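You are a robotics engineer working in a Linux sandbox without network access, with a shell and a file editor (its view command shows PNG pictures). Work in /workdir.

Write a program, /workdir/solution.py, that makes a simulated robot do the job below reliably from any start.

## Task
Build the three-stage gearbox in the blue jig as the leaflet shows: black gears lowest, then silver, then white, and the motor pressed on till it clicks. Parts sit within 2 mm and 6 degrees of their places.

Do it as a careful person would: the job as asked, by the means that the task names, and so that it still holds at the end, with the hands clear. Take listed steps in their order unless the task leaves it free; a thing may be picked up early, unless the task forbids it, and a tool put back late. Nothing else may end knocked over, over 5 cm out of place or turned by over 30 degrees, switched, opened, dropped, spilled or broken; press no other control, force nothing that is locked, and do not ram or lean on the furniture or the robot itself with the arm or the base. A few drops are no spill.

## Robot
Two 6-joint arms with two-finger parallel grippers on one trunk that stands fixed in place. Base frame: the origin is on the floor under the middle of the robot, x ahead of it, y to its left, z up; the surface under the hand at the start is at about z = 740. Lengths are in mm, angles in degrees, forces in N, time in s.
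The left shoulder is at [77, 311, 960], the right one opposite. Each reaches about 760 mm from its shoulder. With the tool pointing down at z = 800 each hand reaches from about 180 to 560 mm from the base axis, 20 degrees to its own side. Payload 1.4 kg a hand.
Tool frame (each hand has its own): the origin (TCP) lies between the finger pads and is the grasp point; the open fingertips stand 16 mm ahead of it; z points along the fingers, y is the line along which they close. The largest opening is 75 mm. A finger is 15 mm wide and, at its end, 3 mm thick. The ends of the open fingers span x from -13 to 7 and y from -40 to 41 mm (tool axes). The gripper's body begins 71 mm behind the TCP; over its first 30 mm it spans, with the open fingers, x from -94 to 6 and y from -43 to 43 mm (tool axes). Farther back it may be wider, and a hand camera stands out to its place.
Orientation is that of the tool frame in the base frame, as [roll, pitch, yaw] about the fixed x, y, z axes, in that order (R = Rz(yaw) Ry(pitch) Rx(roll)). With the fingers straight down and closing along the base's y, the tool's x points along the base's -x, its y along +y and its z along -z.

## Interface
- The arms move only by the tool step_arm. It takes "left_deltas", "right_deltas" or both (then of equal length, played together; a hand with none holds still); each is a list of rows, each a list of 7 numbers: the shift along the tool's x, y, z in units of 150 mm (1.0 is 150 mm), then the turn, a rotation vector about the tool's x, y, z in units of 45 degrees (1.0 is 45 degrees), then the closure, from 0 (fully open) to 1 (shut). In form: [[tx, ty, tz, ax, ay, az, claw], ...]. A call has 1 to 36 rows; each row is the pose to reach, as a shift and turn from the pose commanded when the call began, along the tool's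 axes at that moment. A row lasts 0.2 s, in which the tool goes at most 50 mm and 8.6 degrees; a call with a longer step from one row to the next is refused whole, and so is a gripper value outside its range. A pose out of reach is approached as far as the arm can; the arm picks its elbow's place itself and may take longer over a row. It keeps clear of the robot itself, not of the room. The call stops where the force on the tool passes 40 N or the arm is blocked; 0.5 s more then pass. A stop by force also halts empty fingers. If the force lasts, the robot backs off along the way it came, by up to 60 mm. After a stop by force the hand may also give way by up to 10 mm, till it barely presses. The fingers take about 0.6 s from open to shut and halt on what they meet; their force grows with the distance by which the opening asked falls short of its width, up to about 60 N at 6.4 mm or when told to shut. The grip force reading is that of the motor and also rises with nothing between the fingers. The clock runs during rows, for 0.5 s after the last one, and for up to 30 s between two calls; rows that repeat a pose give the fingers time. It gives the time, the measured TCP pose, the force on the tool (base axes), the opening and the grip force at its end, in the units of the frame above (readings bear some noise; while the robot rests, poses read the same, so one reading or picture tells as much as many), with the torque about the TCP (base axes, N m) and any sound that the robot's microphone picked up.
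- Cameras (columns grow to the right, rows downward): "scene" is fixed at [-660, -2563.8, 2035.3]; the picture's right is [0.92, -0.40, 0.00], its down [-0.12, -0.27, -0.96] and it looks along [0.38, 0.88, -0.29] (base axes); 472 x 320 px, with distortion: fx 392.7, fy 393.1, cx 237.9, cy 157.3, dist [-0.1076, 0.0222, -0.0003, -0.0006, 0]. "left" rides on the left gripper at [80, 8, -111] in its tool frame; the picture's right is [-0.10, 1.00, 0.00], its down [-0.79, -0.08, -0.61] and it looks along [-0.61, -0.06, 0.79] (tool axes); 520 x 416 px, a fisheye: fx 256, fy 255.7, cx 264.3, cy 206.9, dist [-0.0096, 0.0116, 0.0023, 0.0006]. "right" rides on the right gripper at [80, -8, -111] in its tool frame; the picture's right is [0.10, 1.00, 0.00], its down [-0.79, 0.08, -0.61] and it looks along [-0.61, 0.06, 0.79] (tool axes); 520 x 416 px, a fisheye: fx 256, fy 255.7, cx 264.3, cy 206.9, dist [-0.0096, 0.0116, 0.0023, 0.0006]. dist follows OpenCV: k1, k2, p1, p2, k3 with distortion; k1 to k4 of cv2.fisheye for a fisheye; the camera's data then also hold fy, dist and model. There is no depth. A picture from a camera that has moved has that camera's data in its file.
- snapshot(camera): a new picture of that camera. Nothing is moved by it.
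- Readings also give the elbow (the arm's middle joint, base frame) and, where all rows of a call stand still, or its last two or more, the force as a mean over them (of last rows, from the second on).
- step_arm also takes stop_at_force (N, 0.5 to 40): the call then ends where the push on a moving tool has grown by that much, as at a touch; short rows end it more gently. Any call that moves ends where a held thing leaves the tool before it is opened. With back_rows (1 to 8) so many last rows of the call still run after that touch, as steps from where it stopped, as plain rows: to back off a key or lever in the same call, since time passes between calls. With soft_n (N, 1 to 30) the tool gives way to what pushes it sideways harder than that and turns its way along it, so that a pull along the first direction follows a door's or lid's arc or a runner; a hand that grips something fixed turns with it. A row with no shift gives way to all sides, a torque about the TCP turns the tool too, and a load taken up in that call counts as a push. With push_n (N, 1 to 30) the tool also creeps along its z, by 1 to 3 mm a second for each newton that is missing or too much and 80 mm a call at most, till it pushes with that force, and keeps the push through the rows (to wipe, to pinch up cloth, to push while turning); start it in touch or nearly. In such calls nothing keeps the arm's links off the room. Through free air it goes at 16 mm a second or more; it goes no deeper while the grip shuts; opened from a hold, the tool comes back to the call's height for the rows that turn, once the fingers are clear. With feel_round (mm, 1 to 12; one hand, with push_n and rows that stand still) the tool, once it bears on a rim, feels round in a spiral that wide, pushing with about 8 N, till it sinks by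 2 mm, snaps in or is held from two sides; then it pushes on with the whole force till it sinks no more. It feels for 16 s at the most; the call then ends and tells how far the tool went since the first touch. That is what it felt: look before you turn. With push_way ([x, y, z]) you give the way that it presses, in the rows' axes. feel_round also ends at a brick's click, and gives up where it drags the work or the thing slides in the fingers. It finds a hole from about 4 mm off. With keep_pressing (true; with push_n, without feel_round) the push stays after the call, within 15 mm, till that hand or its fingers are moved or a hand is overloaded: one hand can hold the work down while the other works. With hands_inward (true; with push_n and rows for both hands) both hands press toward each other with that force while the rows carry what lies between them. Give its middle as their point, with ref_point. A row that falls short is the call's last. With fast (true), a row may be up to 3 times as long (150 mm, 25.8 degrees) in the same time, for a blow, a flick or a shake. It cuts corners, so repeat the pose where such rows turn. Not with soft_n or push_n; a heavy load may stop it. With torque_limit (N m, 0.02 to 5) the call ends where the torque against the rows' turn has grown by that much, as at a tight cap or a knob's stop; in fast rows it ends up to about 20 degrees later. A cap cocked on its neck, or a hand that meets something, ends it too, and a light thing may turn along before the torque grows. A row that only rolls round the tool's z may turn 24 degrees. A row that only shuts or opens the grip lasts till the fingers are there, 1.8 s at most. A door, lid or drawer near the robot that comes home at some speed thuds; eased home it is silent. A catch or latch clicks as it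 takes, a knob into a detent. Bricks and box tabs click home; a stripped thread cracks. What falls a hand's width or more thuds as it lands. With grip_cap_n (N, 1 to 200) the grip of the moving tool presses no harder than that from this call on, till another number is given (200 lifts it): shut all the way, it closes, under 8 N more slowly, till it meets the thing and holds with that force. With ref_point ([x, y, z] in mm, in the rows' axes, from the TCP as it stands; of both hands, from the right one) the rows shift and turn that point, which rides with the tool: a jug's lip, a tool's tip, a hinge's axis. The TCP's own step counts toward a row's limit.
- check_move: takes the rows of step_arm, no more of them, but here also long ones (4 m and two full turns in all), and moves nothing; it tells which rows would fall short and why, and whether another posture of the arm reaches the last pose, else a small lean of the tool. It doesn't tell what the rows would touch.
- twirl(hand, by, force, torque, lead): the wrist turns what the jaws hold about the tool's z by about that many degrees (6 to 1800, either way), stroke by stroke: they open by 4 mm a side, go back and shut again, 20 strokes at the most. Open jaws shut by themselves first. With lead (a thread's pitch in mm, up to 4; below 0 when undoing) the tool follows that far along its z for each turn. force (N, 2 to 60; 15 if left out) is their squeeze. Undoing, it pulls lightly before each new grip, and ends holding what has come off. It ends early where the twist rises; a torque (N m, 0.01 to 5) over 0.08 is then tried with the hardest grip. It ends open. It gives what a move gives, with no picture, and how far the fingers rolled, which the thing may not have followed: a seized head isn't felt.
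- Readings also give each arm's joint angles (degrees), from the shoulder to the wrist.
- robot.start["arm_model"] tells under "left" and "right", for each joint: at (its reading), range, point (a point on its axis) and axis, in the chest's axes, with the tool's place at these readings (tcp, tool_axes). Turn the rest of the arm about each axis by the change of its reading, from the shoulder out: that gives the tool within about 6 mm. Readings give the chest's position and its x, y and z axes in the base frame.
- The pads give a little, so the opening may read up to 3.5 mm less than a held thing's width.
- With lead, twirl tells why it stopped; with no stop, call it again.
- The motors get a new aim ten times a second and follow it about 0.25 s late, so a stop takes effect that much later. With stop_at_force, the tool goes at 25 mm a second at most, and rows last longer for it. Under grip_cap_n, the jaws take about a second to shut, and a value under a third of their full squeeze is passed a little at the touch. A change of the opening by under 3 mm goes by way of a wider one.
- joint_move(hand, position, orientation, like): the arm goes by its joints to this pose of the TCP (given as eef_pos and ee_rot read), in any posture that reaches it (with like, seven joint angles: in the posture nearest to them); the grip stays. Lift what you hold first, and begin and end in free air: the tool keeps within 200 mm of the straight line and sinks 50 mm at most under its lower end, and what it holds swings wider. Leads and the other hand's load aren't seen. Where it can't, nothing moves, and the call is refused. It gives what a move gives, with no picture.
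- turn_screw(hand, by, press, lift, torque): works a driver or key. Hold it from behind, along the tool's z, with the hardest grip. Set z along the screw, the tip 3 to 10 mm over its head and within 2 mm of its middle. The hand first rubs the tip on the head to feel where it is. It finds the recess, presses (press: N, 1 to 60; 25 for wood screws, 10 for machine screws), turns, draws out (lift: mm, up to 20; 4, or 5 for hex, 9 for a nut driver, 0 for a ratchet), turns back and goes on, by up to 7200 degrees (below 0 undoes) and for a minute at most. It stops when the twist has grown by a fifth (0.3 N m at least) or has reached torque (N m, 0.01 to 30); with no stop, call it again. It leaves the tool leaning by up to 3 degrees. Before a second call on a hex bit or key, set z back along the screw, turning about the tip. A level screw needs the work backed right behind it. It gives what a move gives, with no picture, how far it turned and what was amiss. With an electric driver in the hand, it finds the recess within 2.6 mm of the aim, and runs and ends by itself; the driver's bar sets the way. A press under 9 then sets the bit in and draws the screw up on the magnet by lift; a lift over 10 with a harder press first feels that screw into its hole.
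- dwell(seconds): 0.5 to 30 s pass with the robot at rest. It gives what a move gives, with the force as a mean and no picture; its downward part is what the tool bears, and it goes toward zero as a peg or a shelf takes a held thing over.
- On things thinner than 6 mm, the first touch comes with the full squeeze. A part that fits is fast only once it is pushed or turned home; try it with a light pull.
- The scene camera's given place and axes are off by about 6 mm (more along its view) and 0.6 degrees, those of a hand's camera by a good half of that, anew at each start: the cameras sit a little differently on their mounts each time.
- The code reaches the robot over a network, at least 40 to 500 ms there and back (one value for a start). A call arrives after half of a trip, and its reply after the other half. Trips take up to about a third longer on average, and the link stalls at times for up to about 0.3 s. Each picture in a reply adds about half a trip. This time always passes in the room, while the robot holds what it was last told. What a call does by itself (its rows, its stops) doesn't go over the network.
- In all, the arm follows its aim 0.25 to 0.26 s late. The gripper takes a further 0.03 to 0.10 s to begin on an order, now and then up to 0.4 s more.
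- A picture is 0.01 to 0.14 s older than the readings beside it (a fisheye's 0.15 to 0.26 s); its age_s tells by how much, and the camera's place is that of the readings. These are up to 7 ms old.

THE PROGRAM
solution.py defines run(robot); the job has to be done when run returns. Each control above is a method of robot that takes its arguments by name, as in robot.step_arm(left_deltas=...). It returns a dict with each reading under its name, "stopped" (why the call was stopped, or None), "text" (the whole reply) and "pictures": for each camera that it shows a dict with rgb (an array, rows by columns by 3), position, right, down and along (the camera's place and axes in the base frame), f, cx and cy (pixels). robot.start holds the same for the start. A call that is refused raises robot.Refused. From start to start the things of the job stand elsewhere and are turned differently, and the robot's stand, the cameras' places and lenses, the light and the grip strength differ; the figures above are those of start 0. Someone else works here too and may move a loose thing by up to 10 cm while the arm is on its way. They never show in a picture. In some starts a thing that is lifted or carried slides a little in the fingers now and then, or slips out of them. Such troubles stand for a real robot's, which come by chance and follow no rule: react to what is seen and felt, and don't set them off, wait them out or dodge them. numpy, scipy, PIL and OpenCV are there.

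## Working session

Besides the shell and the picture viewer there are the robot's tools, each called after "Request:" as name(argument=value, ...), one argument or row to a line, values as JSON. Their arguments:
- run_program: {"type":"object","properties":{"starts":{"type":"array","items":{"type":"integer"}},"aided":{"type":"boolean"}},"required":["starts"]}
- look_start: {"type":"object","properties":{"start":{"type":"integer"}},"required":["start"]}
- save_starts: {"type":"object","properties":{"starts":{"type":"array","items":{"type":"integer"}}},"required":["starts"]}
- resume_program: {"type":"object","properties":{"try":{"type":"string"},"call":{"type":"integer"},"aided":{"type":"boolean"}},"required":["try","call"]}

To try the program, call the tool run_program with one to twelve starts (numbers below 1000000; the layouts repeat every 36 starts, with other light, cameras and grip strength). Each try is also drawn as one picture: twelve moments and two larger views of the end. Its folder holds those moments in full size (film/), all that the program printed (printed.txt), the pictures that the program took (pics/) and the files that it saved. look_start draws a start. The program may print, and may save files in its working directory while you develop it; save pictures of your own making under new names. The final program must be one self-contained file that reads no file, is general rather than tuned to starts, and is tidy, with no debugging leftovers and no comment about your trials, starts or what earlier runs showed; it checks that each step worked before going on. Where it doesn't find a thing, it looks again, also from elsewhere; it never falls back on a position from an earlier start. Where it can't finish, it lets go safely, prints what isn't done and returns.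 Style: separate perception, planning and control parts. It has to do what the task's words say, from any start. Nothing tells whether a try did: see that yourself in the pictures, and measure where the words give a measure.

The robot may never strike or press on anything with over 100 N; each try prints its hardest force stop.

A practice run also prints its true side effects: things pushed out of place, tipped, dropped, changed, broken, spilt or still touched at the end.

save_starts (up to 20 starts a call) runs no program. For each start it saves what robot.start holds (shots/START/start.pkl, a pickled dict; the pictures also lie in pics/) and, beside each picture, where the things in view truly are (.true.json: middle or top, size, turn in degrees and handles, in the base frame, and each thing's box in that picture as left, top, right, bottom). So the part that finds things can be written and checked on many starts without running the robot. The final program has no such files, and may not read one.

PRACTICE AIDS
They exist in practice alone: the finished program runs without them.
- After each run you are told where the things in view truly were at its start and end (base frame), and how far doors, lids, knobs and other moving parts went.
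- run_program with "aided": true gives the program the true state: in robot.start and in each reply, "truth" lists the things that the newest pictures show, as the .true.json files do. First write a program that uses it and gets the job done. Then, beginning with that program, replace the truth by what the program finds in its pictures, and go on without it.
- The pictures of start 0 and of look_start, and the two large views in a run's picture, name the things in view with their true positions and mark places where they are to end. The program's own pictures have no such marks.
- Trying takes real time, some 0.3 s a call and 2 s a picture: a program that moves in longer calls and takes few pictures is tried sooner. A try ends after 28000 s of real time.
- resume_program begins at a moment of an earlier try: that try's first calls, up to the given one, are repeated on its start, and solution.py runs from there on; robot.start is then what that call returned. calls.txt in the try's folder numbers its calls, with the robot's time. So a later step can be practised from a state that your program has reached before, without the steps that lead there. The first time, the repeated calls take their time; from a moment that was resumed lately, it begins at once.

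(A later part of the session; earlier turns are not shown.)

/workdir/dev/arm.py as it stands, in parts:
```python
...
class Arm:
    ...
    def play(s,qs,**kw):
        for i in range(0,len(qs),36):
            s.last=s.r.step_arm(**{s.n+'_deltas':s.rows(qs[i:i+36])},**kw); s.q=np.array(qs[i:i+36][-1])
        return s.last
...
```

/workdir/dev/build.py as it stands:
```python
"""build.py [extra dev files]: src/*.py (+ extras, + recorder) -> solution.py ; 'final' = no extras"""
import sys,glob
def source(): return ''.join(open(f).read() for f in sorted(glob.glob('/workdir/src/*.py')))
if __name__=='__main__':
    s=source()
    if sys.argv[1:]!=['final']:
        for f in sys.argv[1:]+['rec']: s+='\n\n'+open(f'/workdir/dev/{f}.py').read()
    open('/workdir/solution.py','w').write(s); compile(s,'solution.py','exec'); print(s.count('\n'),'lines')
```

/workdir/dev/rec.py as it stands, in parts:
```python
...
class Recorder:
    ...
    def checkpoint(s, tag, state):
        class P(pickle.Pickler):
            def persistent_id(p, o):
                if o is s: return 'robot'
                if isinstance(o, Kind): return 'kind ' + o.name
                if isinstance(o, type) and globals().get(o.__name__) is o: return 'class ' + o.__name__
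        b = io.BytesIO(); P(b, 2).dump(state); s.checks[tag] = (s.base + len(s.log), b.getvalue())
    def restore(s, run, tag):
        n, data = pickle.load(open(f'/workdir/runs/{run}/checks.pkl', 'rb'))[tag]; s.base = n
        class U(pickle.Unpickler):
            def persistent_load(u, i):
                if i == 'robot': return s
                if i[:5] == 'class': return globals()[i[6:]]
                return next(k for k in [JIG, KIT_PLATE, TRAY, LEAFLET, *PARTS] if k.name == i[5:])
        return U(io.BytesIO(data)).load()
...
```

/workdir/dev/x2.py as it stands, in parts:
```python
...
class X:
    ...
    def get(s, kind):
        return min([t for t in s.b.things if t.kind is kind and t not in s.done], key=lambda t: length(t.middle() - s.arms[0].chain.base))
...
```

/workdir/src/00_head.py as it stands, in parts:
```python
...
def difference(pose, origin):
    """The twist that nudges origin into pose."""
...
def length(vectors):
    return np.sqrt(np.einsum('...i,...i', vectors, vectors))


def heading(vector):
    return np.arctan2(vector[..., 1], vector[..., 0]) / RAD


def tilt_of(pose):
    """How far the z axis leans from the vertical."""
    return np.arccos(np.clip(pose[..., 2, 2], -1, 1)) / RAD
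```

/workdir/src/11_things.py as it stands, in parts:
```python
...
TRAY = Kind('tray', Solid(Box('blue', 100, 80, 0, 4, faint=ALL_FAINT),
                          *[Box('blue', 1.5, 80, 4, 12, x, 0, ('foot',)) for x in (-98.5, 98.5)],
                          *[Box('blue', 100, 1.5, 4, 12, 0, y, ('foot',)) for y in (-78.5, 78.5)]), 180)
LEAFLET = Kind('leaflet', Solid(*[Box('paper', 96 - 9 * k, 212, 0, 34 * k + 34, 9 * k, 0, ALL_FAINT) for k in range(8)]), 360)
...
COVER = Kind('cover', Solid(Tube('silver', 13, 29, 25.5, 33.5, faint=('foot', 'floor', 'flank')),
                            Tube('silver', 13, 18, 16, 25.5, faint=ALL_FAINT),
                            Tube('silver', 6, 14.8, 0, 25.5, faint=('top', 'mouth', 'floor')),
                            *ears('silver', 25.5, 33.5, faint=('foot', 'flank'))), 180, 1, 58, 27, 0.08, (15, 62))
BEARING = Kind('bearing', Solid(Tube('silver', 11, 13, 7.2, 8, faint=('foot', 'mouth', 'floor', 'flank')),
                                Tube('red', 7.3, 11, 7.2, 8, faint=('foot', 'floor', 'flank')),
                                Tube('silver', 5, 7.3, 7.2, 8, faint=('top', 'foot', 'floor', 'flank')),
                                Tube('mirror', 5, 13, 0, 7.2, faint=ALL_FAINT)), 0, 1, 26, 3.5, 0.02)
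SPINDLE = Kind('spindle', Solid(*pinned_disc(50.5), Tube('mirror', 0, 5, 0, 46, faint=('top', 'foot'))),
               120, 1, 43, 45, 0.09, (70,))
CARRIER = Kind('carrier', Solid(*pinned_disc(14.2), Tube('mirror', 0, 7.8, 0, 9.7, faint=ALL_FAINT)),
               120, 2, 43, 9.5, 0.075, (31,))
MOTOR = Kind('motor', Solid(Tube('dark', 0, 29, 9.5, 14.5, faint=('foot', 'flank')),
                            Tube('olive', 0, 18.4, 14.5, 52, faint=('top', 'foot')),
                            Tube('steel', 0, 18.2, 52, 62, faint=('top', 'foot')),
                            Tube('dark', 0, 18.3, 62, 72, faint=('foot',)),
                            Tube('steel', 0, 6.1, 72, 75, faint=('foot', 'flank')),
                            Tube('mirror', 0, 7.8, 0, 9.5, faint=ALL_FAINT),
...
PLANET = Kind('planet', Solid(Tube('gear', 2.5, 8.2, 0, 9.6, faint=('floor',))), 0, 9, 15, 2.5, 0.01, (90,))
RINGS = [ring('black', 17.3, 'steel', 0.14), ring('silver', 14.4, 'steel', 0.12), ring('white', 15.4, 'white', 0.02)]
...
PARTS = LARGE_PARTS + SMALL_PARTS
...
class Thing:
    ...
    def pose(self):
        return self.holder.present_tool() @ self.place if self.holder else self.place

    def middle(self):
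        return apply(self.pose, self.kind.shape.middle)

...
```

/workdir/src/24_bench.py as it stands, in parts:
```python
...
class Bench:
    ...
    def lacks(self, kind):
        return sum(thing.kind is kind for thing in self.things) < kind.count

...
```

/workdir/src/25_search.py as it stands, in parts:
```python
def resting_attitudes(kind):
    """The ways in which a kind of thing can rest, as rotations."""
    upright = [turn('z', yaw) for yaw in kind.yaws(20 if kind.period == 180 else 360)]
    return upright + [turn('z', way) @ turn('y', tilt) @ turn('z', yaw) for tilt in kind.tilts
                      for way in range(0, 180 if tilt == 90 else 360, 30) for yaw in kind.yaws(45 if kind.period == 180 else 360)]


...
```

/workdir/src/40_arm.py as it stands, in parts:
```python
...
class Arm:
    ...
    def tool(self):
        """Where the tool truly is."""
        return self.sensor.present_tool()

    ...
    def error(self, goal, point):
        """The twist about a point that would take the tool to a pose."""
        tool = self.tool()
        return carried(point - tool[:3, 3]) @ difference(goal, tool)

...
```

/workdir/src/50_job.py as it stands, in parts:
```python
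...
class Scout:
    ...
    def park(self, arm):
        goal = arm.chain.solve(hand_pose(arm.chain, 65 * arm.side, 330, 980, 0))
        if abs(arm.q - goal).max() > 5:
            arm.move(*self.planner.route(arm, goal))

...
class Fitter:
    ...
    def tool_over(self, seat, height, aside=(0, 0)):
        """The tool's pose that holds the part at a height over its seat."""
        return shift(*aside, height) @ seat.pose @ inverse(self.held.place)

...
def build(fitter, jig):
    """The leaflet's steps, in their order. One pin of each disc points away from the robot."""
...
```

```bash
cd /workdir; sed -i 's/kind.yaws(20 if kind.period == 180 else 360)\]/kind.yaws(15 if kind.period == 180 else 360)]/' src/25_search.py
cat > dev/tr.py <<'EOF'
import sys, time
RESUME = None
T = dict(robot=None, out=open('trace.txt', 'w'), n=0)
KN = {'gear cover': COVER, 'ball bearing': BEARING, 'output spindle': SPINDLE, 'planet carrier': CARRIER, 'geared motor': MOTOR, 'gear tray': TRAY, 'leaflet': LEAFLET, **{k.name + ' gear': k for k in RINGS}, **{c + ' planet gear': PLANET for c in PLANET_SHADES}}
def say(*a): print('%4d' % (T['robot'].base + len(T['robot'].log)), *a, file=T['out'], flush=True)
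def hook(cls, name):
    def deco(g):
        f = getattr(cls, name); setattr(cls, name, lambda *a, **k: g(f, *a, **k))
    return deco
def truth_of(t):
    rep = next((l[2] for l in T['robot'].log[::-1] if l[0] == 'snapshot'), {})
    c = [u for u in rep.get('truth') or [] if KN.get(u['name']) is t.kind]
    if not c: return ''
    u = min(c, key=lambda u: length(t.middle() - u['centre']))
    return 'TRUE %s %s z%.0f yaw %.0f tilt %.0f' % (u['name'][:2], u['centre'][:2], u['foot_top_z'][0], u['yaw'], u['tilt'])
def pose_of(p): return '%s yaw %.1f tilt %.1f' % (p[:3, 3].round(1), heading(p[:3, 0]), tilt_of(p))
@hook(Arm, 'picture')
def _(f, a):
    p = f(a); r = T['robot']; p.note = dict(tag=sys._getframe(2).f_code.co_name, arm=a.name, call=len(r.log) - 1, play=a.play.copy(), opening=a.opening, values=a.sensor.values.copy(), things=[], fits=[], known=[(t.kind.name, t.pose.copy(), bool(t.holder), t.fitted) for t in T['bench'].things])
    if p.note['tag'] == 'look_at_stack': p.note['tag'] = sys._getframe(3).f_code.co_name
    r.notes.append(p.note); return p
@hook(Bench, 'observe')
def _(f, b, p, t):
    T['fit'] = None; ok = f(b, p, t); fit = T['fit']
    p.note['things'].append((t.kind.name, t.pose.copy())); p.note['values'] = p.sensor.values.copy(); p.note['fits'].append((fit.support, fit.surprise))
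    if p.note['tag'] != 'pictures' or not ok: say('     see', p.note['tag'], t.kind.name, '%.2f/%.0f' % (fit.support, fit.surprise), '' if ok else 'BAD', *([pose_of(t.pose), truth_of(t)] if t.holder or not t.fitted and t.kind in PARTS else []))
    return ok
@hook(Bench, 'fit')
def _(f, b, p, t, *a):
    fit = T['fit'] = f(b, p, t, *a)
    if sys._getframe(2).f_code.co_name == 'check_seat':
        say('   SEAT', t.kind.name, '%.2f/%.0f' % (fit.support, fit.surprise), difference(fit.pose, t.pose), pose_of(t.pose), truth_of(t)); p.note['things'].append((t.kind.name, fit.pose.copy()))
    return fit
@hook(Arm, 'settle')
def _(f, a, goal, point, *r, **k):
    n = len(T['robot'].log); e0 = a.error(goal, point); e = f(a, goal, point, *r, **k); say('     settle %.2f in %d' % (e, len(T['robot'].log) - n), e0, a.error(goal, point)); return e
def state():
    s = T['fitter']; return (s.arm.error(s.tool_over(T['seat'], 0), s.tip()) if s.held and T.get('seat') else s.arm.tool()[:3, 3])
@hook(Arm, 'dip')
def _(f, a, point, depth): q = a.q; f(a, point, depth); say('    dip %.1f' % depth, state(), a.q - q)
@hook(Arm, 'press')
def _(f, a, point, force, **k):
    try: f(a, point, force, **k)
    finally: say('    press', force, state(), np.array(T['robot'].log[-2][2][a.name + '_force']), a.clicked)
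@hook(Arm, 'grip')
def _(f, a, opening): s = state(); f(a, opening); say('    grip %.1f -> %.1f %.0fN' % (opening, a.opening, a.squeeze), s)
@hook(Arm, 'send')
def _(f, a, *r, **k):
    try: f(a, *r, **k)
    except Setback: say('  STOP', a.q, a.reply['text'].split('chest axes')[1][60:500], '|', a.reply['text'].split('clock')[0][:400]); raise
@hook(Planner, 'plan')
def _(f, s, part, goal, *r):
    p = f(s, part, goal, *r); say('  plan', part.kind.name, '%.2f' % part.shade, pose_of(part.pose), p.arm.name, 'pitch %.0f cost %.1f' % (180 - tilt_of(p.grasp), p.cost), '' if p.relay is None else 'RELAY ' + pose_of(p.relay)); return p
@hook(Fitter, 'inspect')
def _(f, s, part):
    t = f(s, part)
    if not t: say('  GONE', part.kind.name, part.middle(), truth_of(part))
    return t
@hook(Fitter, 'hover')
def _(f, s, seat, entry, *r): T['seat'] = seat; say('   hover', entry, *r, 'q', s.arm.q.round()); f(s, seat, entry, *r)
@hook(Fitter, 'recover')
def _(f, s): say(' SETBACK', sys.exc_info()[1]); f(s)
@hook(Scout, 'look_everywhere')
def _(f, s, *r): say(' SURVEY'); f(s, *r)
@hook(Fitter, 'fit')
def _(f, s, seat):
    T['n'] += 1; T['fitter'], T['seat'] = s, None
    if T['n'] < len(s.stack): return s.stack[T['n']]
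    r = T['robot']; r.checkpoint(T['n'], s); say('== STEP', T['n'], seat.name, 'clock %.0f cpu %.0f' % (s.scout.arms[0].reply['clock'], time.process_time()), [k.name for k in PARTS if s.bench.lacks(k)])
    return f(s, seat)
@hook(Bench, '__init__')
def _(f, b): f(b); T['bench'] = b
@hook(Scout, 'explore')
def _(f, s):
    j = f(s); say('jig', pose_of(j.pose)); return j
_plain = run
def run(robot):
    T['robot'] = robot
    if not RESUME: return _plain(robot)
    s = robot.restore(*RESUME); T['bench'] = s.bench; build(s, s.stack[0])
    for a in s.scout.arms: s.scout.park(a)
EOF
sed -i "s/for k in \[JIG, KIT_PLATE, TRAY, LEAFLET, \*PARTS\] if/for k in [JIG, KIT_PLATE, TRAY, LEAFLET, STAND, *PARTS] if/" dev/rec.py
python3 dev/build.py tr
```

```text
2089 lines
```

Request:
run_program(
  starts=[1,4,14,20],
  aided=true,
)

```text
start 1: the program ran to its end; ended at 264 s after 127 calls; force stops 0; side effects: gb bearing is still touched; picture: runs/024_start1/film.png
truly, at the start (base frame, mm): gear cover middle [627.0, 133.0, 759.0], turned -158.0 degrees; ball bearing middle [523.0, -516.0, 744.0], turned 47.0 degrees; output spindle middle [366.0, -279.0, 770.0], turned -82.0 degrees; black planet gear middle [616.0, -576.0, 745.0], turned 17.0 degrees; black planet gear middle [323.0, -488.0, 745.0], turned -7.0 degrees; black planet gear middle [326.0, -106.0, 745.0], turned -70.0 degrees; black ring gear middle [525.0, -60.0, 752.0], turned -37.0 degrees; planet carrier middle [445.0, 52.0, 758.0], turned 68.0 degrees; silver planet gear middle [367.0, -377.0, 745.0], turned -117.0 degrees; silver planet gear middle [284.0, -633.0, 745.0], turned -141.0 degrees; silver planet gear middle [381.0, -598.0, 745.0], turned 176.0 degrees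; silver ring gear middle [277.0, -337.0, 750.0], turned -33.0 degrees; planet carrier middle [343.0, 55.0, 758.0], turned -60.0 degrees; white planet gear middle [305.0, -212.0, 745.0], turned 161.0 degrees; white planet gear middle [268.0, -108.0, 745.0], turned -157.0 degrees; white planet gear middle [452.0, -502.0, 745.0], turned -58.0 degrees
truly, at the end (base frame, mm): gear cover middle [425.0, -150.0, 782.0], turned 89.0 degrees; ball bearing middle [497.0, -504.0, 933.0], turned 48.0 degrees; output spindle middle [366.0, -279.0, 770.0], turned -82.0 degrees; black planet gear middle [616.0, -576.0, 745.0], turned 17.0 degrees; black planet gear middle [323.0, -488.0, 745.0], turned -7.0 degrees; black planet gear middle [326.0, -106.0, 745.0], turned -70.0 degrees; black ring gear middle [525.0, -60.0, 752.0], turned -37.0 degrees; planet carrier middle [445.0, 52.0, 758.0], turned 68.0 degrees; silver planet gear middle [367.0, -377.0, 745.0], turned -117.0 degrees; silver planet gear middle [284.0, -633.0, 745.0], turned -141.0 degrees; silver planet gear middle [381.0, -598.0, 745.0], turned 176.0 degrees; silver ring gear middle [277.0, -337.0, 750.0], turned -33.0 degrees; planet carrier middle [343.0, 55.0, 758.0], turned -60.0 degrees; white planet gear middle [305.0, -212.0, 745.0], turned 161.0 degrees; white planet gear middle [268.0, -108.0, 745.0], turned -157.0 degrees; white planet gear middle [452.0, -502.0, 745.0], turned -58.0 degrees
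cover: stopped in row 5 (left hand): the held thing left the tool; the commanded pose is now the measured one
bearing: the bearing lies badly in the hand
bearing: the bearing lies badly in the hand
bearing: the bearing lies badly in the hand
bearing: the bearing lies badly in the hand
bearing: the bearing lies badly in the hand
bearing: the bearing lies badly in the hand
bearing: the bearing lies badly in the hand
bearing: the bearing lies badly in the hand
n
    try: _run(r)
         ~~~~^^^
  File "solution.py", line 2047, in run
    if not RESUME: return _plain(robot)
                          ~~~~~~^^^^^^^
  File "solution.py", line 1964, in run
    build(Fitter(bench, planner, scout, jig), jig)
    ~~~~~^^^^^^^^^^^^^^^^^^^^^^^^^^^^^^^^^^^^^^^^^
  File "solution.py", line 1945, in build
    fitter.fit(Seat('bearing', BEARING, housing, shift(z=29), (5,), snug))
    ~~~~~~~~~~^^^^^^^^^^^^^^^^^^^^^^^^^^^^^^^^^^^^^^^^^^^^^^^^^^^^^^^^^^^^
  File "solution.py", line 1976, in <lambda>
    f = getattr(cls, name); setattr(cls, name, lambda *a, **k: g(f, *a, **k))
                                                               ~^^^^^^^^^^^^
  File "solution.py", line 2038, in _
    return f(s, seat)
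  File "solution.py", line 1745, in fit
    raise Setback(f'the {seat.name} could not be fitted')
<run_path>.Setback: the bearing could not be fitted

calls 127 pics 34 real 356 cpu 19

start 4: the program ran to its end; ended at 282 s after 136 calls; force stops 0; side effects: none; picture: runs/024_start4/film.png
truly, at the start (base frame, mm): gear cover middle [270.0, 187.0, 759.0], turned 53.0 degrees; ball bearing middle [691.0, -268.0, 744.0], turned -140.0 degrees; output spindle middle [533.0, 30.0, 770.0], turned -135.0 degrees; black planet gear middle [552.0, 250.0, 745.0], turned 40.0 degrees; black planet gear middle [483.0, 142.0, 745.0], turned 112.0 degrees; black planet gear middle [522.0, -85.0, 749.0], turned -1.0 degrees; black ring gear middle [254.0, 35.0, 752.0], turned -118.0 degrees; planet carrier middle [401.0, 363.0, 758.0], turned -173.0 degrees; silver planet gear middle [330.0, -74.0, 745.0], turned 129.0 degrees; silver planet gear middle [254.0, -300.0, 745.0], turned 118.0 degrees; silver planet gear middle [510.0, -127.0, 749.0], turned -144.0 degrees; silver ring gear middle [348.0, -344.0, 750.0], turned 157.0 degrees; planet carrier middle [508.0, 342.0, 758.0], turned 11.0 degrees; white planet gear middle [631.0, -321.0, 745.0], turned -1.0 degrees; white planet gear middle [323.0, -214.0, 745.0], turned -180.0 degrees; white planet gear middle [349.0, -28.0, 745.0], turned 35.0 degrees
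truly, at the end (base frame, mm): gear cover middle [425.0, 49.0, 781.0], turned 90.0 degrees; output spindle middle [426.0, 49.0, 783.0], turned -86.0 degrees; black planet gear middle [552.0, 250.0, 745.0], turned 40.0 degrees; black planet gear middle [483.0, 142.0, 745.0], turned 112.0 degrees; black planet gear middle [522.0, -85.0, 749.0], turned -1.0 degrees; black ring gear middle [254.0, 35.0, 752.0], turned -118.0 degrees; planet carrier middle [401.0, 363.0, 758.0], turned -173.0 degrees; silver planet gear middle [330.0, -74.0, 745.0], turned 129.0 degrees; silver planet gear middle [254.0, -300.0, 745.0], turned 118.0 degrees; silver planet gear middle [510.0, -127.0, 749.0], turned -144.0 degrees; silver ring gear middle [348.0, -344.0, 750.0], turned 157.0 degrees; planet carrier middle [508.0, 342.0, 758.0], turned 11.0 degrees; white planet gear middle [631.0, -321.0, 745.0], turned -1.0 degrees; white planet gear middle [323.0, -214.0, 745.0], turned -180.0 degrees; white planet gear middle [349.0, -28.0, 745.0], turned 35.0 degrees; white ring gear middle [468.0, -383.0, 750.0], turned 127.0 degrees
black planet: no grasp reaches the planet
black planet: no grasp reaches the planet
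black planet: no grasp reaches the planet
black planet: no grasp reaches the planet
black planet: no grasp reaches the planet
black planet: no grasp reaches the planet
black planet: no grasp reaches the planet
black planet: no grasp reaches the planet
   if not RESUME: return _plain(robot)
                          ~~~~~~^^^^^^^
  File "solution.py", line 1964, in run
    build(Fitter(bench, planner, scout, jig), jig)
    ~~~~~^^^^^^^^^^^^^^^^^^^^^^^^^^^^^^^^^^^^^^^^^
  File "solution.py", line 1952, in build
    fitter.fit(Seat(f'{colour} planet', PLANET, disc, offset, (PIN_LENGTH,), (.4, .4, .3, .3, .3, 1), colour))
    ~~~~~~~~~~^^^^^^^^^^^^^^^^^^^^^^^^^^^^^^^^^^^^^^^^^^^^^^^^^^^^^^^^^^^^^^^^^^^^^^^^^^^^^^^^^^^^^^^^^^^^^^^^
  File "solution.py", line 1976, in <lambda>
    f = getattr(cls, name); setattr(cls, name, lambda *a, **k: g(f, *a, **k))
                                                               ~^^^^^^^^^^^^
  File "solution.py", line 2038, in _
    return f(s, seat)
  File "solution.py", line 1745, in fit
    raise Setback(f'the {seat.name} could not be fitted')
<run_path>.Setback: the black planet could not be fitted

calls 136 pics 39 real 391 cpu 23

start 14: the program ran to its end; ended at 320 s after 168 calls; force stops 0; side effects: none; picture: runs/024_start14/film.png
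truly, at the start (base frame, mm): gear cover middle [391.0, -92.0, 759.0], turned 180.0 degrees; ball bearing middle [455.0, -546.0, 744.0], turned -111.0 degrees; output spindle middle [310.0, 154.0, 770.0], turned -158.0 degrees; black planet gear middle [592.0, -184.0, 745.0], turned -171.0 degrees; black planet gear middle [648.0, -420.0, 745.0], turned 30.0 degrees; black planet gear middle [529.0, -591.0, 745.0], turned -5.0 degrees; black ring gear middle [337.0, 5.0, 752.0], turned 80.0 degrees; planet carrier middle [292.0, -149.0, 752.0], turned -147.0 degrees; silver planet gear middle [624.0, -198.0, 745.0], turned -98.0 degrees; silver planet gear middle [557.0, -70.0, 745.0], turned 16.0 degrees; silver planet gear middle [681.0, -596.0, 745.0], turned 117.0 degrees; silver ring gear middle [312.0, -521.0, 750.0], turned -88.0 degrees; planet carrier middle [476.0, -38.0, 752.0], turned -70.0 degrees; white planet gear middle [435.0, -246.0, 745.0], turned -21.0 degrees; white planet gear middle [541.0, -235.0, 745.0], turned 7.0 degrees; white planet gear middle [389.0, -326.0, 749.0], turned 1.0 degrees
truly, at the end (base frame, mm): gear cover middle [475.0, -151.0, 781.0], turned 90.0 degrees; output spindle middle [475.0, -151.0, 783.0], turned -149.0 degrees; black planet gear middle [483.0, -138.0, 809.0], turned -160.0 degrees; black planet gear middle [648.0, -420.0, 745.0], turned 30.0 degrees; black planet gear middle [529.0, -591.0, 745.0], turned -5.0 degrees; black ring gear middle [337.0, 5.0, 752.0], turned 80.0 degrees; planet carrier middle [292.0, -149.0, 752.0], turned -147.0 degrees; silver planet gear middle [624.0, -198.0, 745.0], turned -98.0 degrees; silver planet gear middle [557.0, -70.0, 745.0], turned 16.0 degrees; silver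 planet gear middle [681.0, -596.0, 745.0], turned 117.0 degrees; silver ring gear middle [312.0, -521.0, 750.0], turned -88.0 degrees; planet carrier middle [476.0, -38.0, 752.0], turned -70.0 degrees; white planet gear middle [541.0, -235.0, 745.0], turned 7.0 degrees; white planet gear middle [389.0, -326.0, 749.0], turned 1.0 degrees; white ring gear middle [277.0, -354.0, 750.0], turned 69.0 degrees; geared motor middle [659.0, 173.0, 778.0], turned -46.0 degrees
bearing: the fingers did not close on it
black planet: no grasp reaches the planet
black planet: no grasp reaches the planet
black planet: no grasp reaches the planet
black planet: no grasp reaches the planet
black planet: no grasp reaches the planet
black planet: no grasp reaches the planet
black planet: no grasp reaches the planet
black planet: no grasp reaches the planet
   if not RESUME: return _plain(robot)
                          ~~~~~~^^^^^^^
  File "solution.py", line 1964, in run
    build(Fitter(bench, planner, scout, jig), jig)
    ~~~~~^^^^^^^^^^^^^^^^^^^^^^^^^^^^^^^^^^^^^^^^^
  File "solution.py", line 1952, in build
    fitter.fit(Seat(f'{colour} planet', PLANET, disc, offset, (PIN_LENGTH,), (.4, .4, .3, .3, .3, 1), colour))
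    ~~~~~~~~~~^^^^^^^^^^^^^^^^^^^^^^^^^^^^^^^^^^^^^^^^^^^^^^^^^^^^^^^^^^^^^^^^^^^^^^^^^^^^^^^^^^^^^^^^^^^^^^^^
  File "solution.py", line 1976, in <lambda>
    f = getattr(cls, name); setattr(cls, name, lambda *a, **k: g(f, *a, **k))
                                                               ~^^^^^^^^^^^^
  File "solution.py", line 2038, in _
    return f(s, seat)
  File "solution.py", line 1745, in fit
    raise Setback(f'the {seat.name} could not be fitted')
<run_path>.Setback: the black planet could not be fitted

calls 168 pics 45 real 430 cpu 22

start 20: the program ran to its end; ended at 352 s after 193 calls; force stops 0; side effects: none; picture: runs/024_start20/film.png
truly, at the start (base frame, mm): gear cover middle [530.0, 69.0, 759.0], turned -1.0 degrees; ball bearing middle [545.0, -448.0, 744.0], turned 129.0 degrees; output spindle middle [551.0, 171.0, 770.0], turned -16.0 degrees; black planet gear middle [633.0, -143.0, 745.0], turned 148.0 degrees; black planet gear middle [376.0, -259.0, 745.0], turned 1.0 degrees; black planet gear middle [646.0, -251.0, 745.0], turned -132.0 degrees; black ring gear middle [337.0, -82.0, 752.0], turned -83.0 degrees; planet carrier middle [360.0, 15.0, 752.0], turned -91.0 degrees; silver planet gear middle [447.0, -39.0, 745.0], turned 11.0 degrees; silver planet gear middle [431.0, -326.0, 745.0], turned -14.0 degrees; silver planet gear middle [575.0, -218.0, 745.0], turned -35.0 degrees; silver ring gear middle [236.0, -86.0, 750.0], turned -67.0 degrees; planet carrier middle [301.0, 458.0, 752.0], turned -165.0 degrees; white planet gear middle [253.0, -241.0, 745.0], turned 99.0 degrees; white planet gear middle [309.0, -7.0, 745.0], turned -164.0 degrees; white planet gear middle [418.0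, -403.0, 745.0], turned 162.0 degrees
truly, at the end (base frame, mm): gear cover middle [425.0, 50.0, 781.0], turned -90.0 degrees; output spindle middle [426.0, 49.0, 783.0], turned -28.0 degrees; black planet gear middle [633.0, -143.0, 745.0], turned 148.0 degrees; black planet gear middle [376.0, -259.0, 745.0], turned 1.0 degrees; black planet gear middle [646.0, -251.0, 745.0], turned -132.0 degrees; black ring gear middle [337.0, -82.0, 752.0], turned -83.0 degrees; planet carrier middle [360.0, 15.0, 752.0], turned -91.0 degrees; silver planet gear middle [447.0, -39.0, 745.0], turned 11.0 degrees; silver planet gear middle [431.0, -326.0, 745.0], turned -14.0 degrees; silver ring gear middle [236.0, -86.0, 750.0], turned -67.0 degrees; planet carrier middle [301.0, 458.0, 752.0], turned -165.0 degrees; white planet gear middle [253.0, -241.0, 745.0], turned 99.0 degrees; white planet gear middle [309.0, -7.0, 745.0], turned -164.0 degrees; white planet gear middle [418.0, -403.0, 745.0], turned 162.0 degrees; white ring gear middle [318.0, -200.0, 750.0], turned -88.0 degrees; geared motor middle [285.0, 107.0, 778.0], turned 136.0 degrees
bearing: the fingers did not close on it
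bearing: the fingers did not close on it
bearing: the fingers did not close on it
black planet: no grasp reaches the planet
black planet: no grasp reaches the planet
black planet: no grasp reaches the planet
black planet: no grasp reaches the planet
black planet: no grasp reaches the planet
black planet: no grasp reaches the planet
black planet: no grasp reaches the planet
black planet: no grasp reaches the planet
   if not RESUME: return _plain(robot)
                          ~~~~~~^^^^^^^
  File "solution.py", line 1964, in run
    build(Fitter(bench, planner, scout, jig), jig)
    ~~~~~^^^^^^^^^^^^^^^^^^^^^^^^^^^^^^^^^^^^^^^^^
  File "solution.py", line 1952, in build
    fitter.fit(Seat(f'{colour} planet', PLANET, disc, offset, (PIN_LENGTH,), (.4, .4, .3, .3, .3, 1), colour))
    ~~~~~~~~~~^^^^^^^^^^^^^^^^^^^^^^^^^^^^^^^^^^^^^^^^^^^^^^^^^^^^^^^^^^^^^^^^^^^^^^^^^^^^^^^^^^^^^^^^^^^^^^^^
  File "solution.py", line 1976, in <lambda>
    f = getattr(cls, name); setattr(cls, name, lambda *a, **k: g(f, *a, **k))
                                                               ~^^^^^^^^^^^^
  File "solution.py", line 2038, in _
    return f(s, seat)
  File "solution.py", line 1745, in fit
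    raise Setback(f'the {seat.name} could not be fitted')
<run_path>.Setback: the black planet could not be fitted

calls 193 pics 46 real 462 cpu 26
```

```bash
cd /workdir/runs; cat 024_start20/trace.txt | cut -c1-190 | head -120
```

```text
  47      see pictures kit plate 0.87/88 BAD
  47 jig [425.8  52.6 740. ] yaw 90.5 tilt 0.0
  47 == STEP 1 cover clock 94 cpu 14 []
  47   plan cover 0.28 [533.4  69.  740. ] yaw 0.0 tilt 0.0 left pitch 15 cost 2.2 
  50      see inspect cover 0.80/6  [531.1  74.2 740.1] yaw -1.0 tilt 0.3 TRUE ge [530.0, 69.0] z740 yaw -1 tilt 0
  50   plan cover 0.29 [531.1  74.2 740.1] yaw -1.0 tilt 0.3 left pitch 15 cost 1.1 
  51      settle 1.32 in 0 [ 0.42  0.51 -1.43 -0.14 -0.22 -0.12] [ 0.42  0.51 -1.43 -0.14 -0.22 -0.12]
  52      see pick cover 0.69/13  [530.5  73.  740.1] yaw -1.0 tilt 0.4 TRUE ge [530.0, 69.0] z740 yaw -1 tilt 0
  53      settle 0.62 in 1 [-0.62 -2.06 -0.95 -0.23 -0.38 -0.2 ] [ 0.04  0.2  -0.69  0.27 -0.43 -0.83]
  54     grip 51.5 -> 56.9 40N [529.81  72.92 785.11]
  57      see insert jig 0.81/4 
  57      see insert cover 0.75/9  [427.9  54.9 806.3] yaw -89.2 tilt 0.7 TRUE ge [427.0, 51.0] z805 yaw -90 tilt 1
  57    hover 5.5 [0. 0.] q [-36.  36.  71.  57.  11.  45.]
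  62      settle 1.94 in 4 [ 1.19 -1.   -2.11 -0.25 -0.2   0.05] [ 0.55 -1.02 -2.57 -0.19 -0.11 -0.06]
  63      see hover jig 0.80/1 
  63      see hover cover 0.69/2  [426.3  52.8 773.9] yaw -89.3 tilt 0.3 TRUE ge [426.0, 48.0] z773 yaw -90 tilt 1
  68      settle 2.49 in 5 [ 0.88 -1.27 -2.47 -0.21 -0.11 -0.24] [ 0.8  -1.47 -2.21 -0.12 -0.2  -0.24]
  69     dip 11.2 [ 1.39 -2.26 -3.2  -0.7  -0.95 -0.26] [ 0.02  1.14  0.09 -0.28 -0.13  0.02]
  71     press 5 [ 1.66 -1.37 -1.42 -0.74 -0.98 -0.15] [-1.4  1.8  5. ] False
  73     grip 66.0 -> 65.7 0N [425.53  51.89 807.39]
  75      see check_seat jig 0.90/2 
  75      see check_seat cover 0.59/5 
  75    SEAT cover 0.60/1 [-0.14 -0.03 -0.14  0.05  0.64  0.02] [426.2  52.3 761.9] yaw -89.6 tilt 0.4 TRUE ge [425.0, 49.0] z762 yaw -90 tilt 0
  75 == STEP 2 bearing clock 110 cpu 17 []
  75   plan bearing 0.02 [ 550.3 -446.9  740. ] yaw 0.0 tilt 0.0 right pitch 22 cost 24.1 
  78      see inspect bearing 0.85/1  [ 545.9 -449.2  740. ] yaw -0.1 tilt 0.0 TRUE ba [545.0, -448.0] z740 yaw 129 tilt 0
  78   plan bearing 0.00 [ 545.9 -449.2  740. ] yaw -0.1 tilt 0.0 right pitch 22 cost 23.1 
  81      settle 1.52 in 2 [ 0.47 -0.71 -3.73 -0.07  0.1   0.02] [ 0.31  0.18 -1.83  0.24 -0.   -0.72]
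  82      see pick bearing 0.84/4  [ 546.6 -448.4  740. ] yaw -0.3 tilt 0.0 TRUE ba [545.0, -448.0] z740 yaw 129 tilt 0
  86      settle 1.75 in 4 [ 1.18  1.39 -1.92  0.19  0.04 -0.81] [ 0.56 -0.24 -2.04 -0.29  0.22  0.35]
  87     grip 19.5 -> 19.8 0N [ 544.04 -447.51  762.96]
  88     grip 40.0 -> 40.0 0N [ 543.49 -448.22  762.95]
  88  SETBACK the fingers did not close on it
  89   plan bearing 0.00 [ 546.6 -448.4  740. ] yaw -0.3 tilt 0.0 right pitch 22 cost 23.1 
  91      see inspect bearing 0.74/1  [ 545.9 -446.4  740. ] yaw -0.3 tilt 0.1 TRUE ba [545.0, -447.0] z740 yaw 129 tilt 0
  91   plan bearing 0.02 [ 545.9 -446.4  740. ] yaw -0.3 tilt 0.1 right pitch 22 cost 23.1 
  94      settle 2.61 in 2 [ 0.89 -0.64 -2.3  -0.13 -0.32  0.05] [ 1.75 -0.35 -2.38 -0.13 -0.47 -0.07]
  95      see pick bearing 0.78/1  [ 546.3 -446.6  740. ] yaw -0.3 tilt 0.1 TRUE ba [545.0, -447.0] z740 yaw 129 tilt 0
  99      settle 2.07 in 4 [ 2.3  -0.97 -2.01 -0.17 -0.56 -0.11] [ 0.65 -0.07 -2.45 -0.16 -0.13  0.1 ]
 100     grip 19.5 -> 19.8 0N [ 543.78 -445.92  763.39]
 101     grip 40.0 -> 39.8 0N [ 543.87 -445.92  763.49]
 101  SETBACK the fingers did not close on it
 102   plan bearing 0.02 [ 546.3 -446.6  740. ] yaw -0.3 tilt 0.1 right pitch 22 cost 23.1 
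 104      see inspect bearing 0.78/1  [ 546.1 -447.2  740. ] yaw -0.1 tilt 0.0 TRUE ba [546.0, -447.0] z740 yaw 128 tilt 0
 104   plan bearing 0.06 [ 546.1 -447.2  740. ] yaw -0.1 tilt 0.0 right pitch 22 cost 23.1 
 107      settle 2.47 in 2 [-0.08  0.07 -2.9   0.19  0.14 -0.22] [-0.24 -0.   -3.08  0.19  0.14 -0.23]
 108      see pick bearing 0.80/2  [ 546.8 -447.2  740. ] yaw -0.2 tilt 0.1 TRUE ba [546.0, -447.0] z740 yaw 128 tilt 0
 112      settle 2.51 in 4 [ 0.8   0.07 -2.77  0.2   0.04 -0.31] [ 0.33 -0.06 -3.11  0.05  0.18  0.22]
 113     grip 19.5 -> 20.1 0N [ 544.5  -446.43  764.04]
 114     grip 40.0 -> 40.1 0N [ 544.32 -446.84  764.03]
 114  SETBACK the fingers did not close on it
 115   plan bearing 0.06 [ 546.8 -447.2  740. ] yaw -0.2 tilt 0.1 right pitch 22 cost 23.1 
 117      see inspect bearing 0.77/2  [ 546.9 -447.5  739.9] yaw 0.1 tilt 0.0 TRUE ba [546.0, -447.0] z740 yaw 128 tilt 0
 117   plan bearing 0.05 [ 546.9 -447.5  739.9] yaw 0.1 tilt 0.0 right pitch 22 cost 23.1 
 120      settle 2.29 in 2 [-0.47  0.24 -3.6   0.13  0.17 -0.06] [ 0.81  0.14  2.66 -0.2  -0.17  0.61]
 121      see pick bearing 0.81/1  [ 547.  -447.8  739.9] yaw 0.2 tilt 0.0 TRUE ba [546.0, -447.0] z740 yaw 128 tilt 0
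 125      settle 2.15 in 4 [ 0.88 -0.47  2.64 -0.18 -0.22  0.65] [ 0.12 -0.13  2.68 -0.02 -0.07  0.37]
 126     grip 19.5 -> 24.2 31N [ 545.02 -447.03  758.2 ]
 129      see insert jig 0.81/17 
 129      see insert cover 0.73/7 
 129      see insert bearing 0.79/5  [419.2  55.4 810.7] yaw 60.4 tilt 0.3 TRUE ba [419.0, 54.0] z811 yaw -172 tilt 1
 129    hover 5 [0. 0.] q [45. 46. 59. 52.  1.  3.]
 134      settle 1.73 in 4 [ 1.29  0.94  0.08  0.33  0.03 -0.22] [ 1.27  1.19  0.12  0.92  0.54 -2.25]
 135      see hover jig 0.84/18 
 135      see hover cover 0.71/1 
 135      see hover bearing 0.70/2  [427.4  49.1 798.7] yaw 62.1 tilt 1.0 TRUE ba [427.0, 48.0] z799 yaw -170 tilt 1
 136      settle 0.18 in 1 [-0.35  3.    0.84  0.96  0.83 -1.94] [-0.03  0.11  0.31  0.08  0.55  0.22]
 137     dip 8.7 [ 0.64  0.36 -2.09  0.57 -0.02  0.1 ] [ 0.01  0.79 -0.01 -0.02 -0.09 -0.09]
 139     grip 34.0 -> 33.5 0N [425.01  50.01 811.58]
 141      see check_seat jig 0.79/2 
 141      see check_seat cover 0.72/1 
 141    SEAT bearing 0.70/1 [ 0.05  0.   -1.48 -2.74 -0.64 -0.  ] [426.1  51.2 790.6] yaw 60.2 tilt 0.3 TRUE ba [426.0, 50.0] z791 yaw -172 tilt 0
 141 == STEP 3 spindle clock 256 cpu 21 []
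 141   plan spindle -0.08 [560.7 167.5 740. ] yaw 0.0 tilt 0.0 left pitch 15 cost 1.4 
 144      see inspect spindle 0.72/1  [550.9 174.4 741.5] yaw -48.2 tilt 0.7 TRUE ou [551.0, 171.0] z740 yaw -16 tilt 0
 144   plan spindle -0.07 [550.9 174.4 741.5] yaw -48.2 tilt 0.7 left pitch 15 cost 0.2 
 147      settle 0.95 in 1 [-0.05 -0.56 -5.06 -0.12  0.22 -0.02] [ 0.41 -0.01  1.06 -0.11 -0.15 -0.57]
 148      see pick spindle 0.64/6  [550.2 174.  741.5] yaw -48.8 tilt 0.8 TRUE ou [551.0, 171.0] z740 yaw -16 tilt 0
 148      settle 1.22 in 0 [-0.66 -0.67  0.94 -0.12 -0.27 -1.16] [-0.66 -0.67  0.94 -0.12 -0.27 -1.16]
 149     grip 36.5 -> 41.6 40N [549.58 174.79 802.8 ]
 152      see insert jig 0.86/4 
 152      see insert cover 0.70/4 
 152      see insert spindle 0.55/2  [423.7  48.4 814.4] yaw -59.6 tilt 0.6 TRUE ou [426.0, 44.0] z813 yaw -28 tilt 1
 152    hover 46 [0. 0.] q [-36.  34.  68.  58.  -1.  -5.]
 157      settle 0.57 in 4 [ 0.66 -0.51 -0.01  0.01  0.02  0.02] [-0.41  0.46 -0.16  0.16  0.23 -0.07]
 158      see hover jig 0.84/9 
 158      see hover cover 0.72/3 
 158      see hover spindle 0.52/2  [428.5  51.1 802.7] yaw -59.7 tilt 0.2 TRUE ou [430.0, 48.0] z801 yaw -28 tilt 1
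 161      settle 0.21 in 3 [-1.44 -0.56 -0.2   0.22  0.38 -0.11] [-0.05 -0.14 -0.07  0.28  0.13 -0.32]
 162     dip 9.1 [ -0.58   0.28 -47.3    0.1   -0.14  -0.33] [-0.    0.35  0.06 -0.09  0.01 -0.01]
 164     press 5 [ -0.73   1.62 -47.63   0.27  -0.08  -0.22] [-1.7  1.5  5.4] False
 165    hover 46 [0. 0.] q [-35.  34.  70.  56.  -0.  -4.]
 167      settle 0.28 in 2 [ 2.09 -0.64 -1.23  0.15 -0.22 -0.27] [-0.43  0.24 -1.11  0.25  0.29  0.59]
 168      see hover jig 0.81/4 
 168      see hover cover 0.67/3 
 168      see hover spindle 0.52/1  [428.6  50.6 803.9] yaw -60.4 tilt 0.3 TRUE ou [430.0, 48.0] z803 yaw -29 tilt 1
 173      settle 0.77 in 5 [-1.6  -0.11 -1.44  0.3   0.55  0.61] [-1.17  0.47 -1.62  0.39  0.5   0.33]
 174     dip 10.6 [ -0.77   0.51 -46.59   0.01   0.01   0.35] [-0.05  0.65  0.12 -0.12 -0.03 -0.02]
 176     press 5 [ -0.83   0.7  -46.7    0.05  -0.01   0.36] [-1.7  1.   6. ] False
 177    hover 46 [-1.32  0.91] q [-35.  35.  69.  57.  -0.  -4.]
 177      settle 0.40 in 0 [-0.68  0.41 -1.22 -0.03 -0.1   0.33] [-0.68  0.41 -1.22 -0.03 -0.1   0.33]
 178      see hover jig 0.87/3 
 178      see hover cover 0.70/4 
 178      see hover spindle 0.53/1  [426.4  51.6 803.7] yaw -60.1 tilt 0.6 TRUE ou [428.0, 49.0] z803 yaw -28 tilt 1
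 179      settle 0.34 in 1 [-0.72 -0.14 -1.25 -0.05 -0.02  0.34] [-0.53  0.39 -0.97 -0.   -0.04  0.09]
 180     dip 10.0 [  1.83  -1.24 -43.75  -0.57  -0.83   0.11] [-0.01  1.    0.08 -0.05 -0.    0.02]
 182     press 5 [  3.2   -2.26 -34.64  -1.04  -1.56   0.1 ] [-0.8 -0.2  2.2] False
 184     grip 51.0 -> 50.8 0N [425.38  52.01 815.41]
 186      see check_seat jig 0.83/2 
 186      see check_seat cover 0.74/2 
 186      see check_seat spindle 0.59/6 
 186    SEAT spindle 0.60/1 [ 0.06  0.13 -0.9   0.49  0.88 -0.1 ] [426.   51.8 752.5] yaw -63.3 tilt 0.8 TRUE ou [426.0, 49.0] z753 yaw -28 tilt 0
 186 == STEP 4 black planet clock 262 cpu 24 []
 186   plan planet -0.72 [ 638.5 -138.2  740. ] yaw 0.0 tilt 0.0 right pitch 36 cost 7.4 
 189      see inspect planet 0.81/5  [ 628.9 -142.1  748. ] yaw 174.0 tilt 110.7 TRUE bl [633.0, -143.0] z740 yaw 148 tilt 0
 189  SETBACK no grasp reaches the planet
 190  SETBACK no grasp reaches the planet
 191  SETBACK no grasp reaches the planet
 192  SETBACK no grasp reaches the planet
 193  SETBACK no grasp reaches the planet
```

```bash
cd /workdir/runs; cat 024_start1/trace.txt | cut -c1-260 | head -70
```

```text
  49 jig [ 424.7 -149.6  740. ] yaw 90.3 tilt 0.0
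  49 == STEP 1 cover clock 104 cpu 12 []
  49   plan cover 0.21 [624.1 139.9 740. ] yaw 30.0 tilt 0.0 left pitch 47 cost 11.1 RELAY [ 540. -160.  740.] yaw 10.0 tilt 0.0
  52      see inspect cover 0.72/3  [625.6 139.3 740. ] yaw 35.3 tilt 0.3 TRUE ge [627.0, 133.0] z740 yaw -158 tilt 0
  52   plan cover 0.26 [625.6 139.3 740. ] yaw 35.3 tilt 0.3 left pitch 47 cost 10.0 RELAY [ 540. -160.  740.] yaw 20.0 tilt 0.0
  55      settle 2.66 in 2 [ 1.98 -0.41 -2.12 -0.31 -0.28  0.05] [ 1.13 -0.52 -2.93 -0.65  0.1   0.47]
  56      see pick cover 0.63/5  [625.2 138.7 740. ] yaw 35.4 tilt 0.4 TRUE ge [627.0, 133.0] z740 yaw -158 tilt 0
  60      settle 1.99 in 4 [ 0.25 -1.52 -4.   -0.72  0.17  0.53] [ 1.7  -0.12 -1.28 -0.42 -0.25  0.28]
  61     grip 51.5 -> 55.2 33N [616.81 141.7  784.27]
  62   STOP [-13.9   51.71  68.18  14.87   8.8    7.91] an, tilt: [-19.8, 59.5]
stopped in row 5 (left hand): the held thing left the tool; the commanded pose is now the measured one | 
  62  SETBACK stopped in row 5 (left hand): the held thing left the tool; the commanded pose is now the measured one
  65   plan cover 0.30 [663.2 134.2 740. ] yaw 105.0 tilt 0.0 left pitch 42 cost 11.1 
  67      see inspect cover 0.80/3  [660.  135.7 739.9] yaw 100.4 tilt 0.3 TRUE ge [663.0, 130.0] z740 yaw 100 tilt 0
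  67   plan cover 0.27 [660.  135.7 739.9] yaw 100.4 tilt 0.3 left pitch 42 cost 9.5 
  69      settle 0.87 in 1 [ 1.62 -0.15 -0.04 -0.41 -0.28 -0.08] [-0.44 -0.06 -0.9  -0.65  0.37  0.4 ]
  70      see pick cover 0.69/4  [660.8 135.5 739.9] yaw 100.3 tilt 0.4 TRUE ge [663.0, 130.0] z740 yaw 100 tilt 0
  70      settle 1.04 in 0 [ 0.58 -0.3  -0.99 -0.53  0.34  0.37] [ 0.58 -0.3  -0.99 -0.53  0.34  0.37]
  71     grip 51.5 -> 56.7 53N [655.09 139.48 784.45]
  74      see insert jig 0.87/11 
  74      see insert cover 0.64/5  [ 417.3 -152.6  805.3] yaw 90.7 tilt 0.8 TRUE ge [419.0, -155.0] z804 yaw 90 tilt 1
  74    hover 5.5 [0. 0.] q [-50.  46.  63.  31.   2.  -0.]
  79      settle 0.60 in 4 [ 0.38 -3.27 -1.9  -0.09 -0.11 -0.1 ] [-0.56  0.22 -2.61  0.75  0.16  0.14]
  80      see hover jig 0.79/3 
  80      see hover cover 0.61/3  [ 426.8 -149.6  773.9] yaw 90.2 tilt 0.6 TRUE ge [428.0, -152.0] z773 yaw 89 tilt 1
  85      settle 1.17 in 5 [-1.04 -0.95 -2.38  0.66 -0.11  0.05] [-1.26  0.86 -2.07  1.34 -0.38  0.12]
  86     dip 11.1 [ -2.13   1.73 -10.94   1.27  -0.34   0.1 ] [-0.02  0.1  -0.05 -0.02 -0.08  0.02]
  88     press 5 [ -2.08   2.21 -11.5    1.36  -0.27   0.13] [-2.3  2.4  7.2] False
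  89    hover 5.5 [0. 0.] q [-49.  49.  66.  24.   3.   1.]
  93      settle 1.53 in 4 [-0.54  0.79 -4.79  1.25 -0.39  0.19] [ 0.44 -1.38  0.12  1.25 -0.35  0.25]
  94      see hover jig 0.85/2 
  94      see hover cover 0.60/2  [ 425.3 -149.7  771.9] yaw 90.0 tilt 1.4 TRUE ge [426.0, -151.0] z771 yaw 89 tilt 2
  99      settle 1.03 in 5 [ 0.49 -1.05 -0.33  1.35 -0.37  0.24] [ 0.07 -0.42 -1.05  1.68 -0.41  0.11]
 100     dip 10.1 [-0.76  0.03 -9.42  1.52 -0.47  0.13] [ 0.02  0.12 -0.09  0.1  -0.02  0.07]
 102     press 5 [ 1.48 -1.65 -1.01  0.89 -1.01  0.19] [-1.   1.2  7.4] False
 104     grip 66.0 -> 66.6 0N [ 419.34 -142.13  805.44]
 106      see check_seat jig 0.89/4 
 106      see check_seat cover 0.66/7 
 106    SEAT cover 0.66/0 [-0.02  0.17 -0.1   0.24  0.16 -0.05] [ 425.3 -149.1  761.6] yaw 89.9 tilt 0.4 TRUE ge [425.0, -150.0] z762 yaw 89 tilt 0
 106 == STEP 2 bearing clock 116 cpu 18 []
 106   plan bearing 0.04 [ 525.2 -514.   740. ] yaw 0.0 tilt 0.0 right pitch 22 cost 24.1 
 110      see inspect bearing 0.77/4  [ 520.5 -515.9  739.9] yaw 0.0 tilt 0.1 TRUE ba [523.0, -516.0] z740 yaw 47 tilt 0
 110   plan bearing 0.01 [ 520.5 -515.9  739.9] yaw 0.0 tilt 0.1 right pitch 22 cost 23.1 
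 114      settle 6.12 in 2 [ 6.56 -3.72  3.46 -0.08 -0.77 -0.84] [ 3.97 -1.91  5.3   1.09  0.24 -0.52]
 115      see pick bearing 0.78/10  [ 521.8 -515.6  739.8] yaw -0.2 tilt 0.0 TRUE ba [523.0, -516.0] z740 yaw 47 tilt 0
 119      settle 6.62 in 4 [ 5.61 -0.77  3.7   1.22  0.25 -0.69] [ 5.5  -1.31  4.28  1.46  1.2  -0.24]
 120     grip 19.5 -> 24.3 53N [ 514.32 -513.01  756.26]
 121  SETBACK the bearing lies badly in the hand
 122  SETBACK the bearing lies badly in the hand
 123  SETBACK the bearing lies badly in the hand
 124  SETBACK the bearing lies badly in the hand
 125  SETBACK the bearing lies badly in the hand
 126  SETBACK the bearing lies badly in the hand
 127  SETBACK the bearing lies badly in the hand
 127  SETBACK the bearing lies badly in the hand
```

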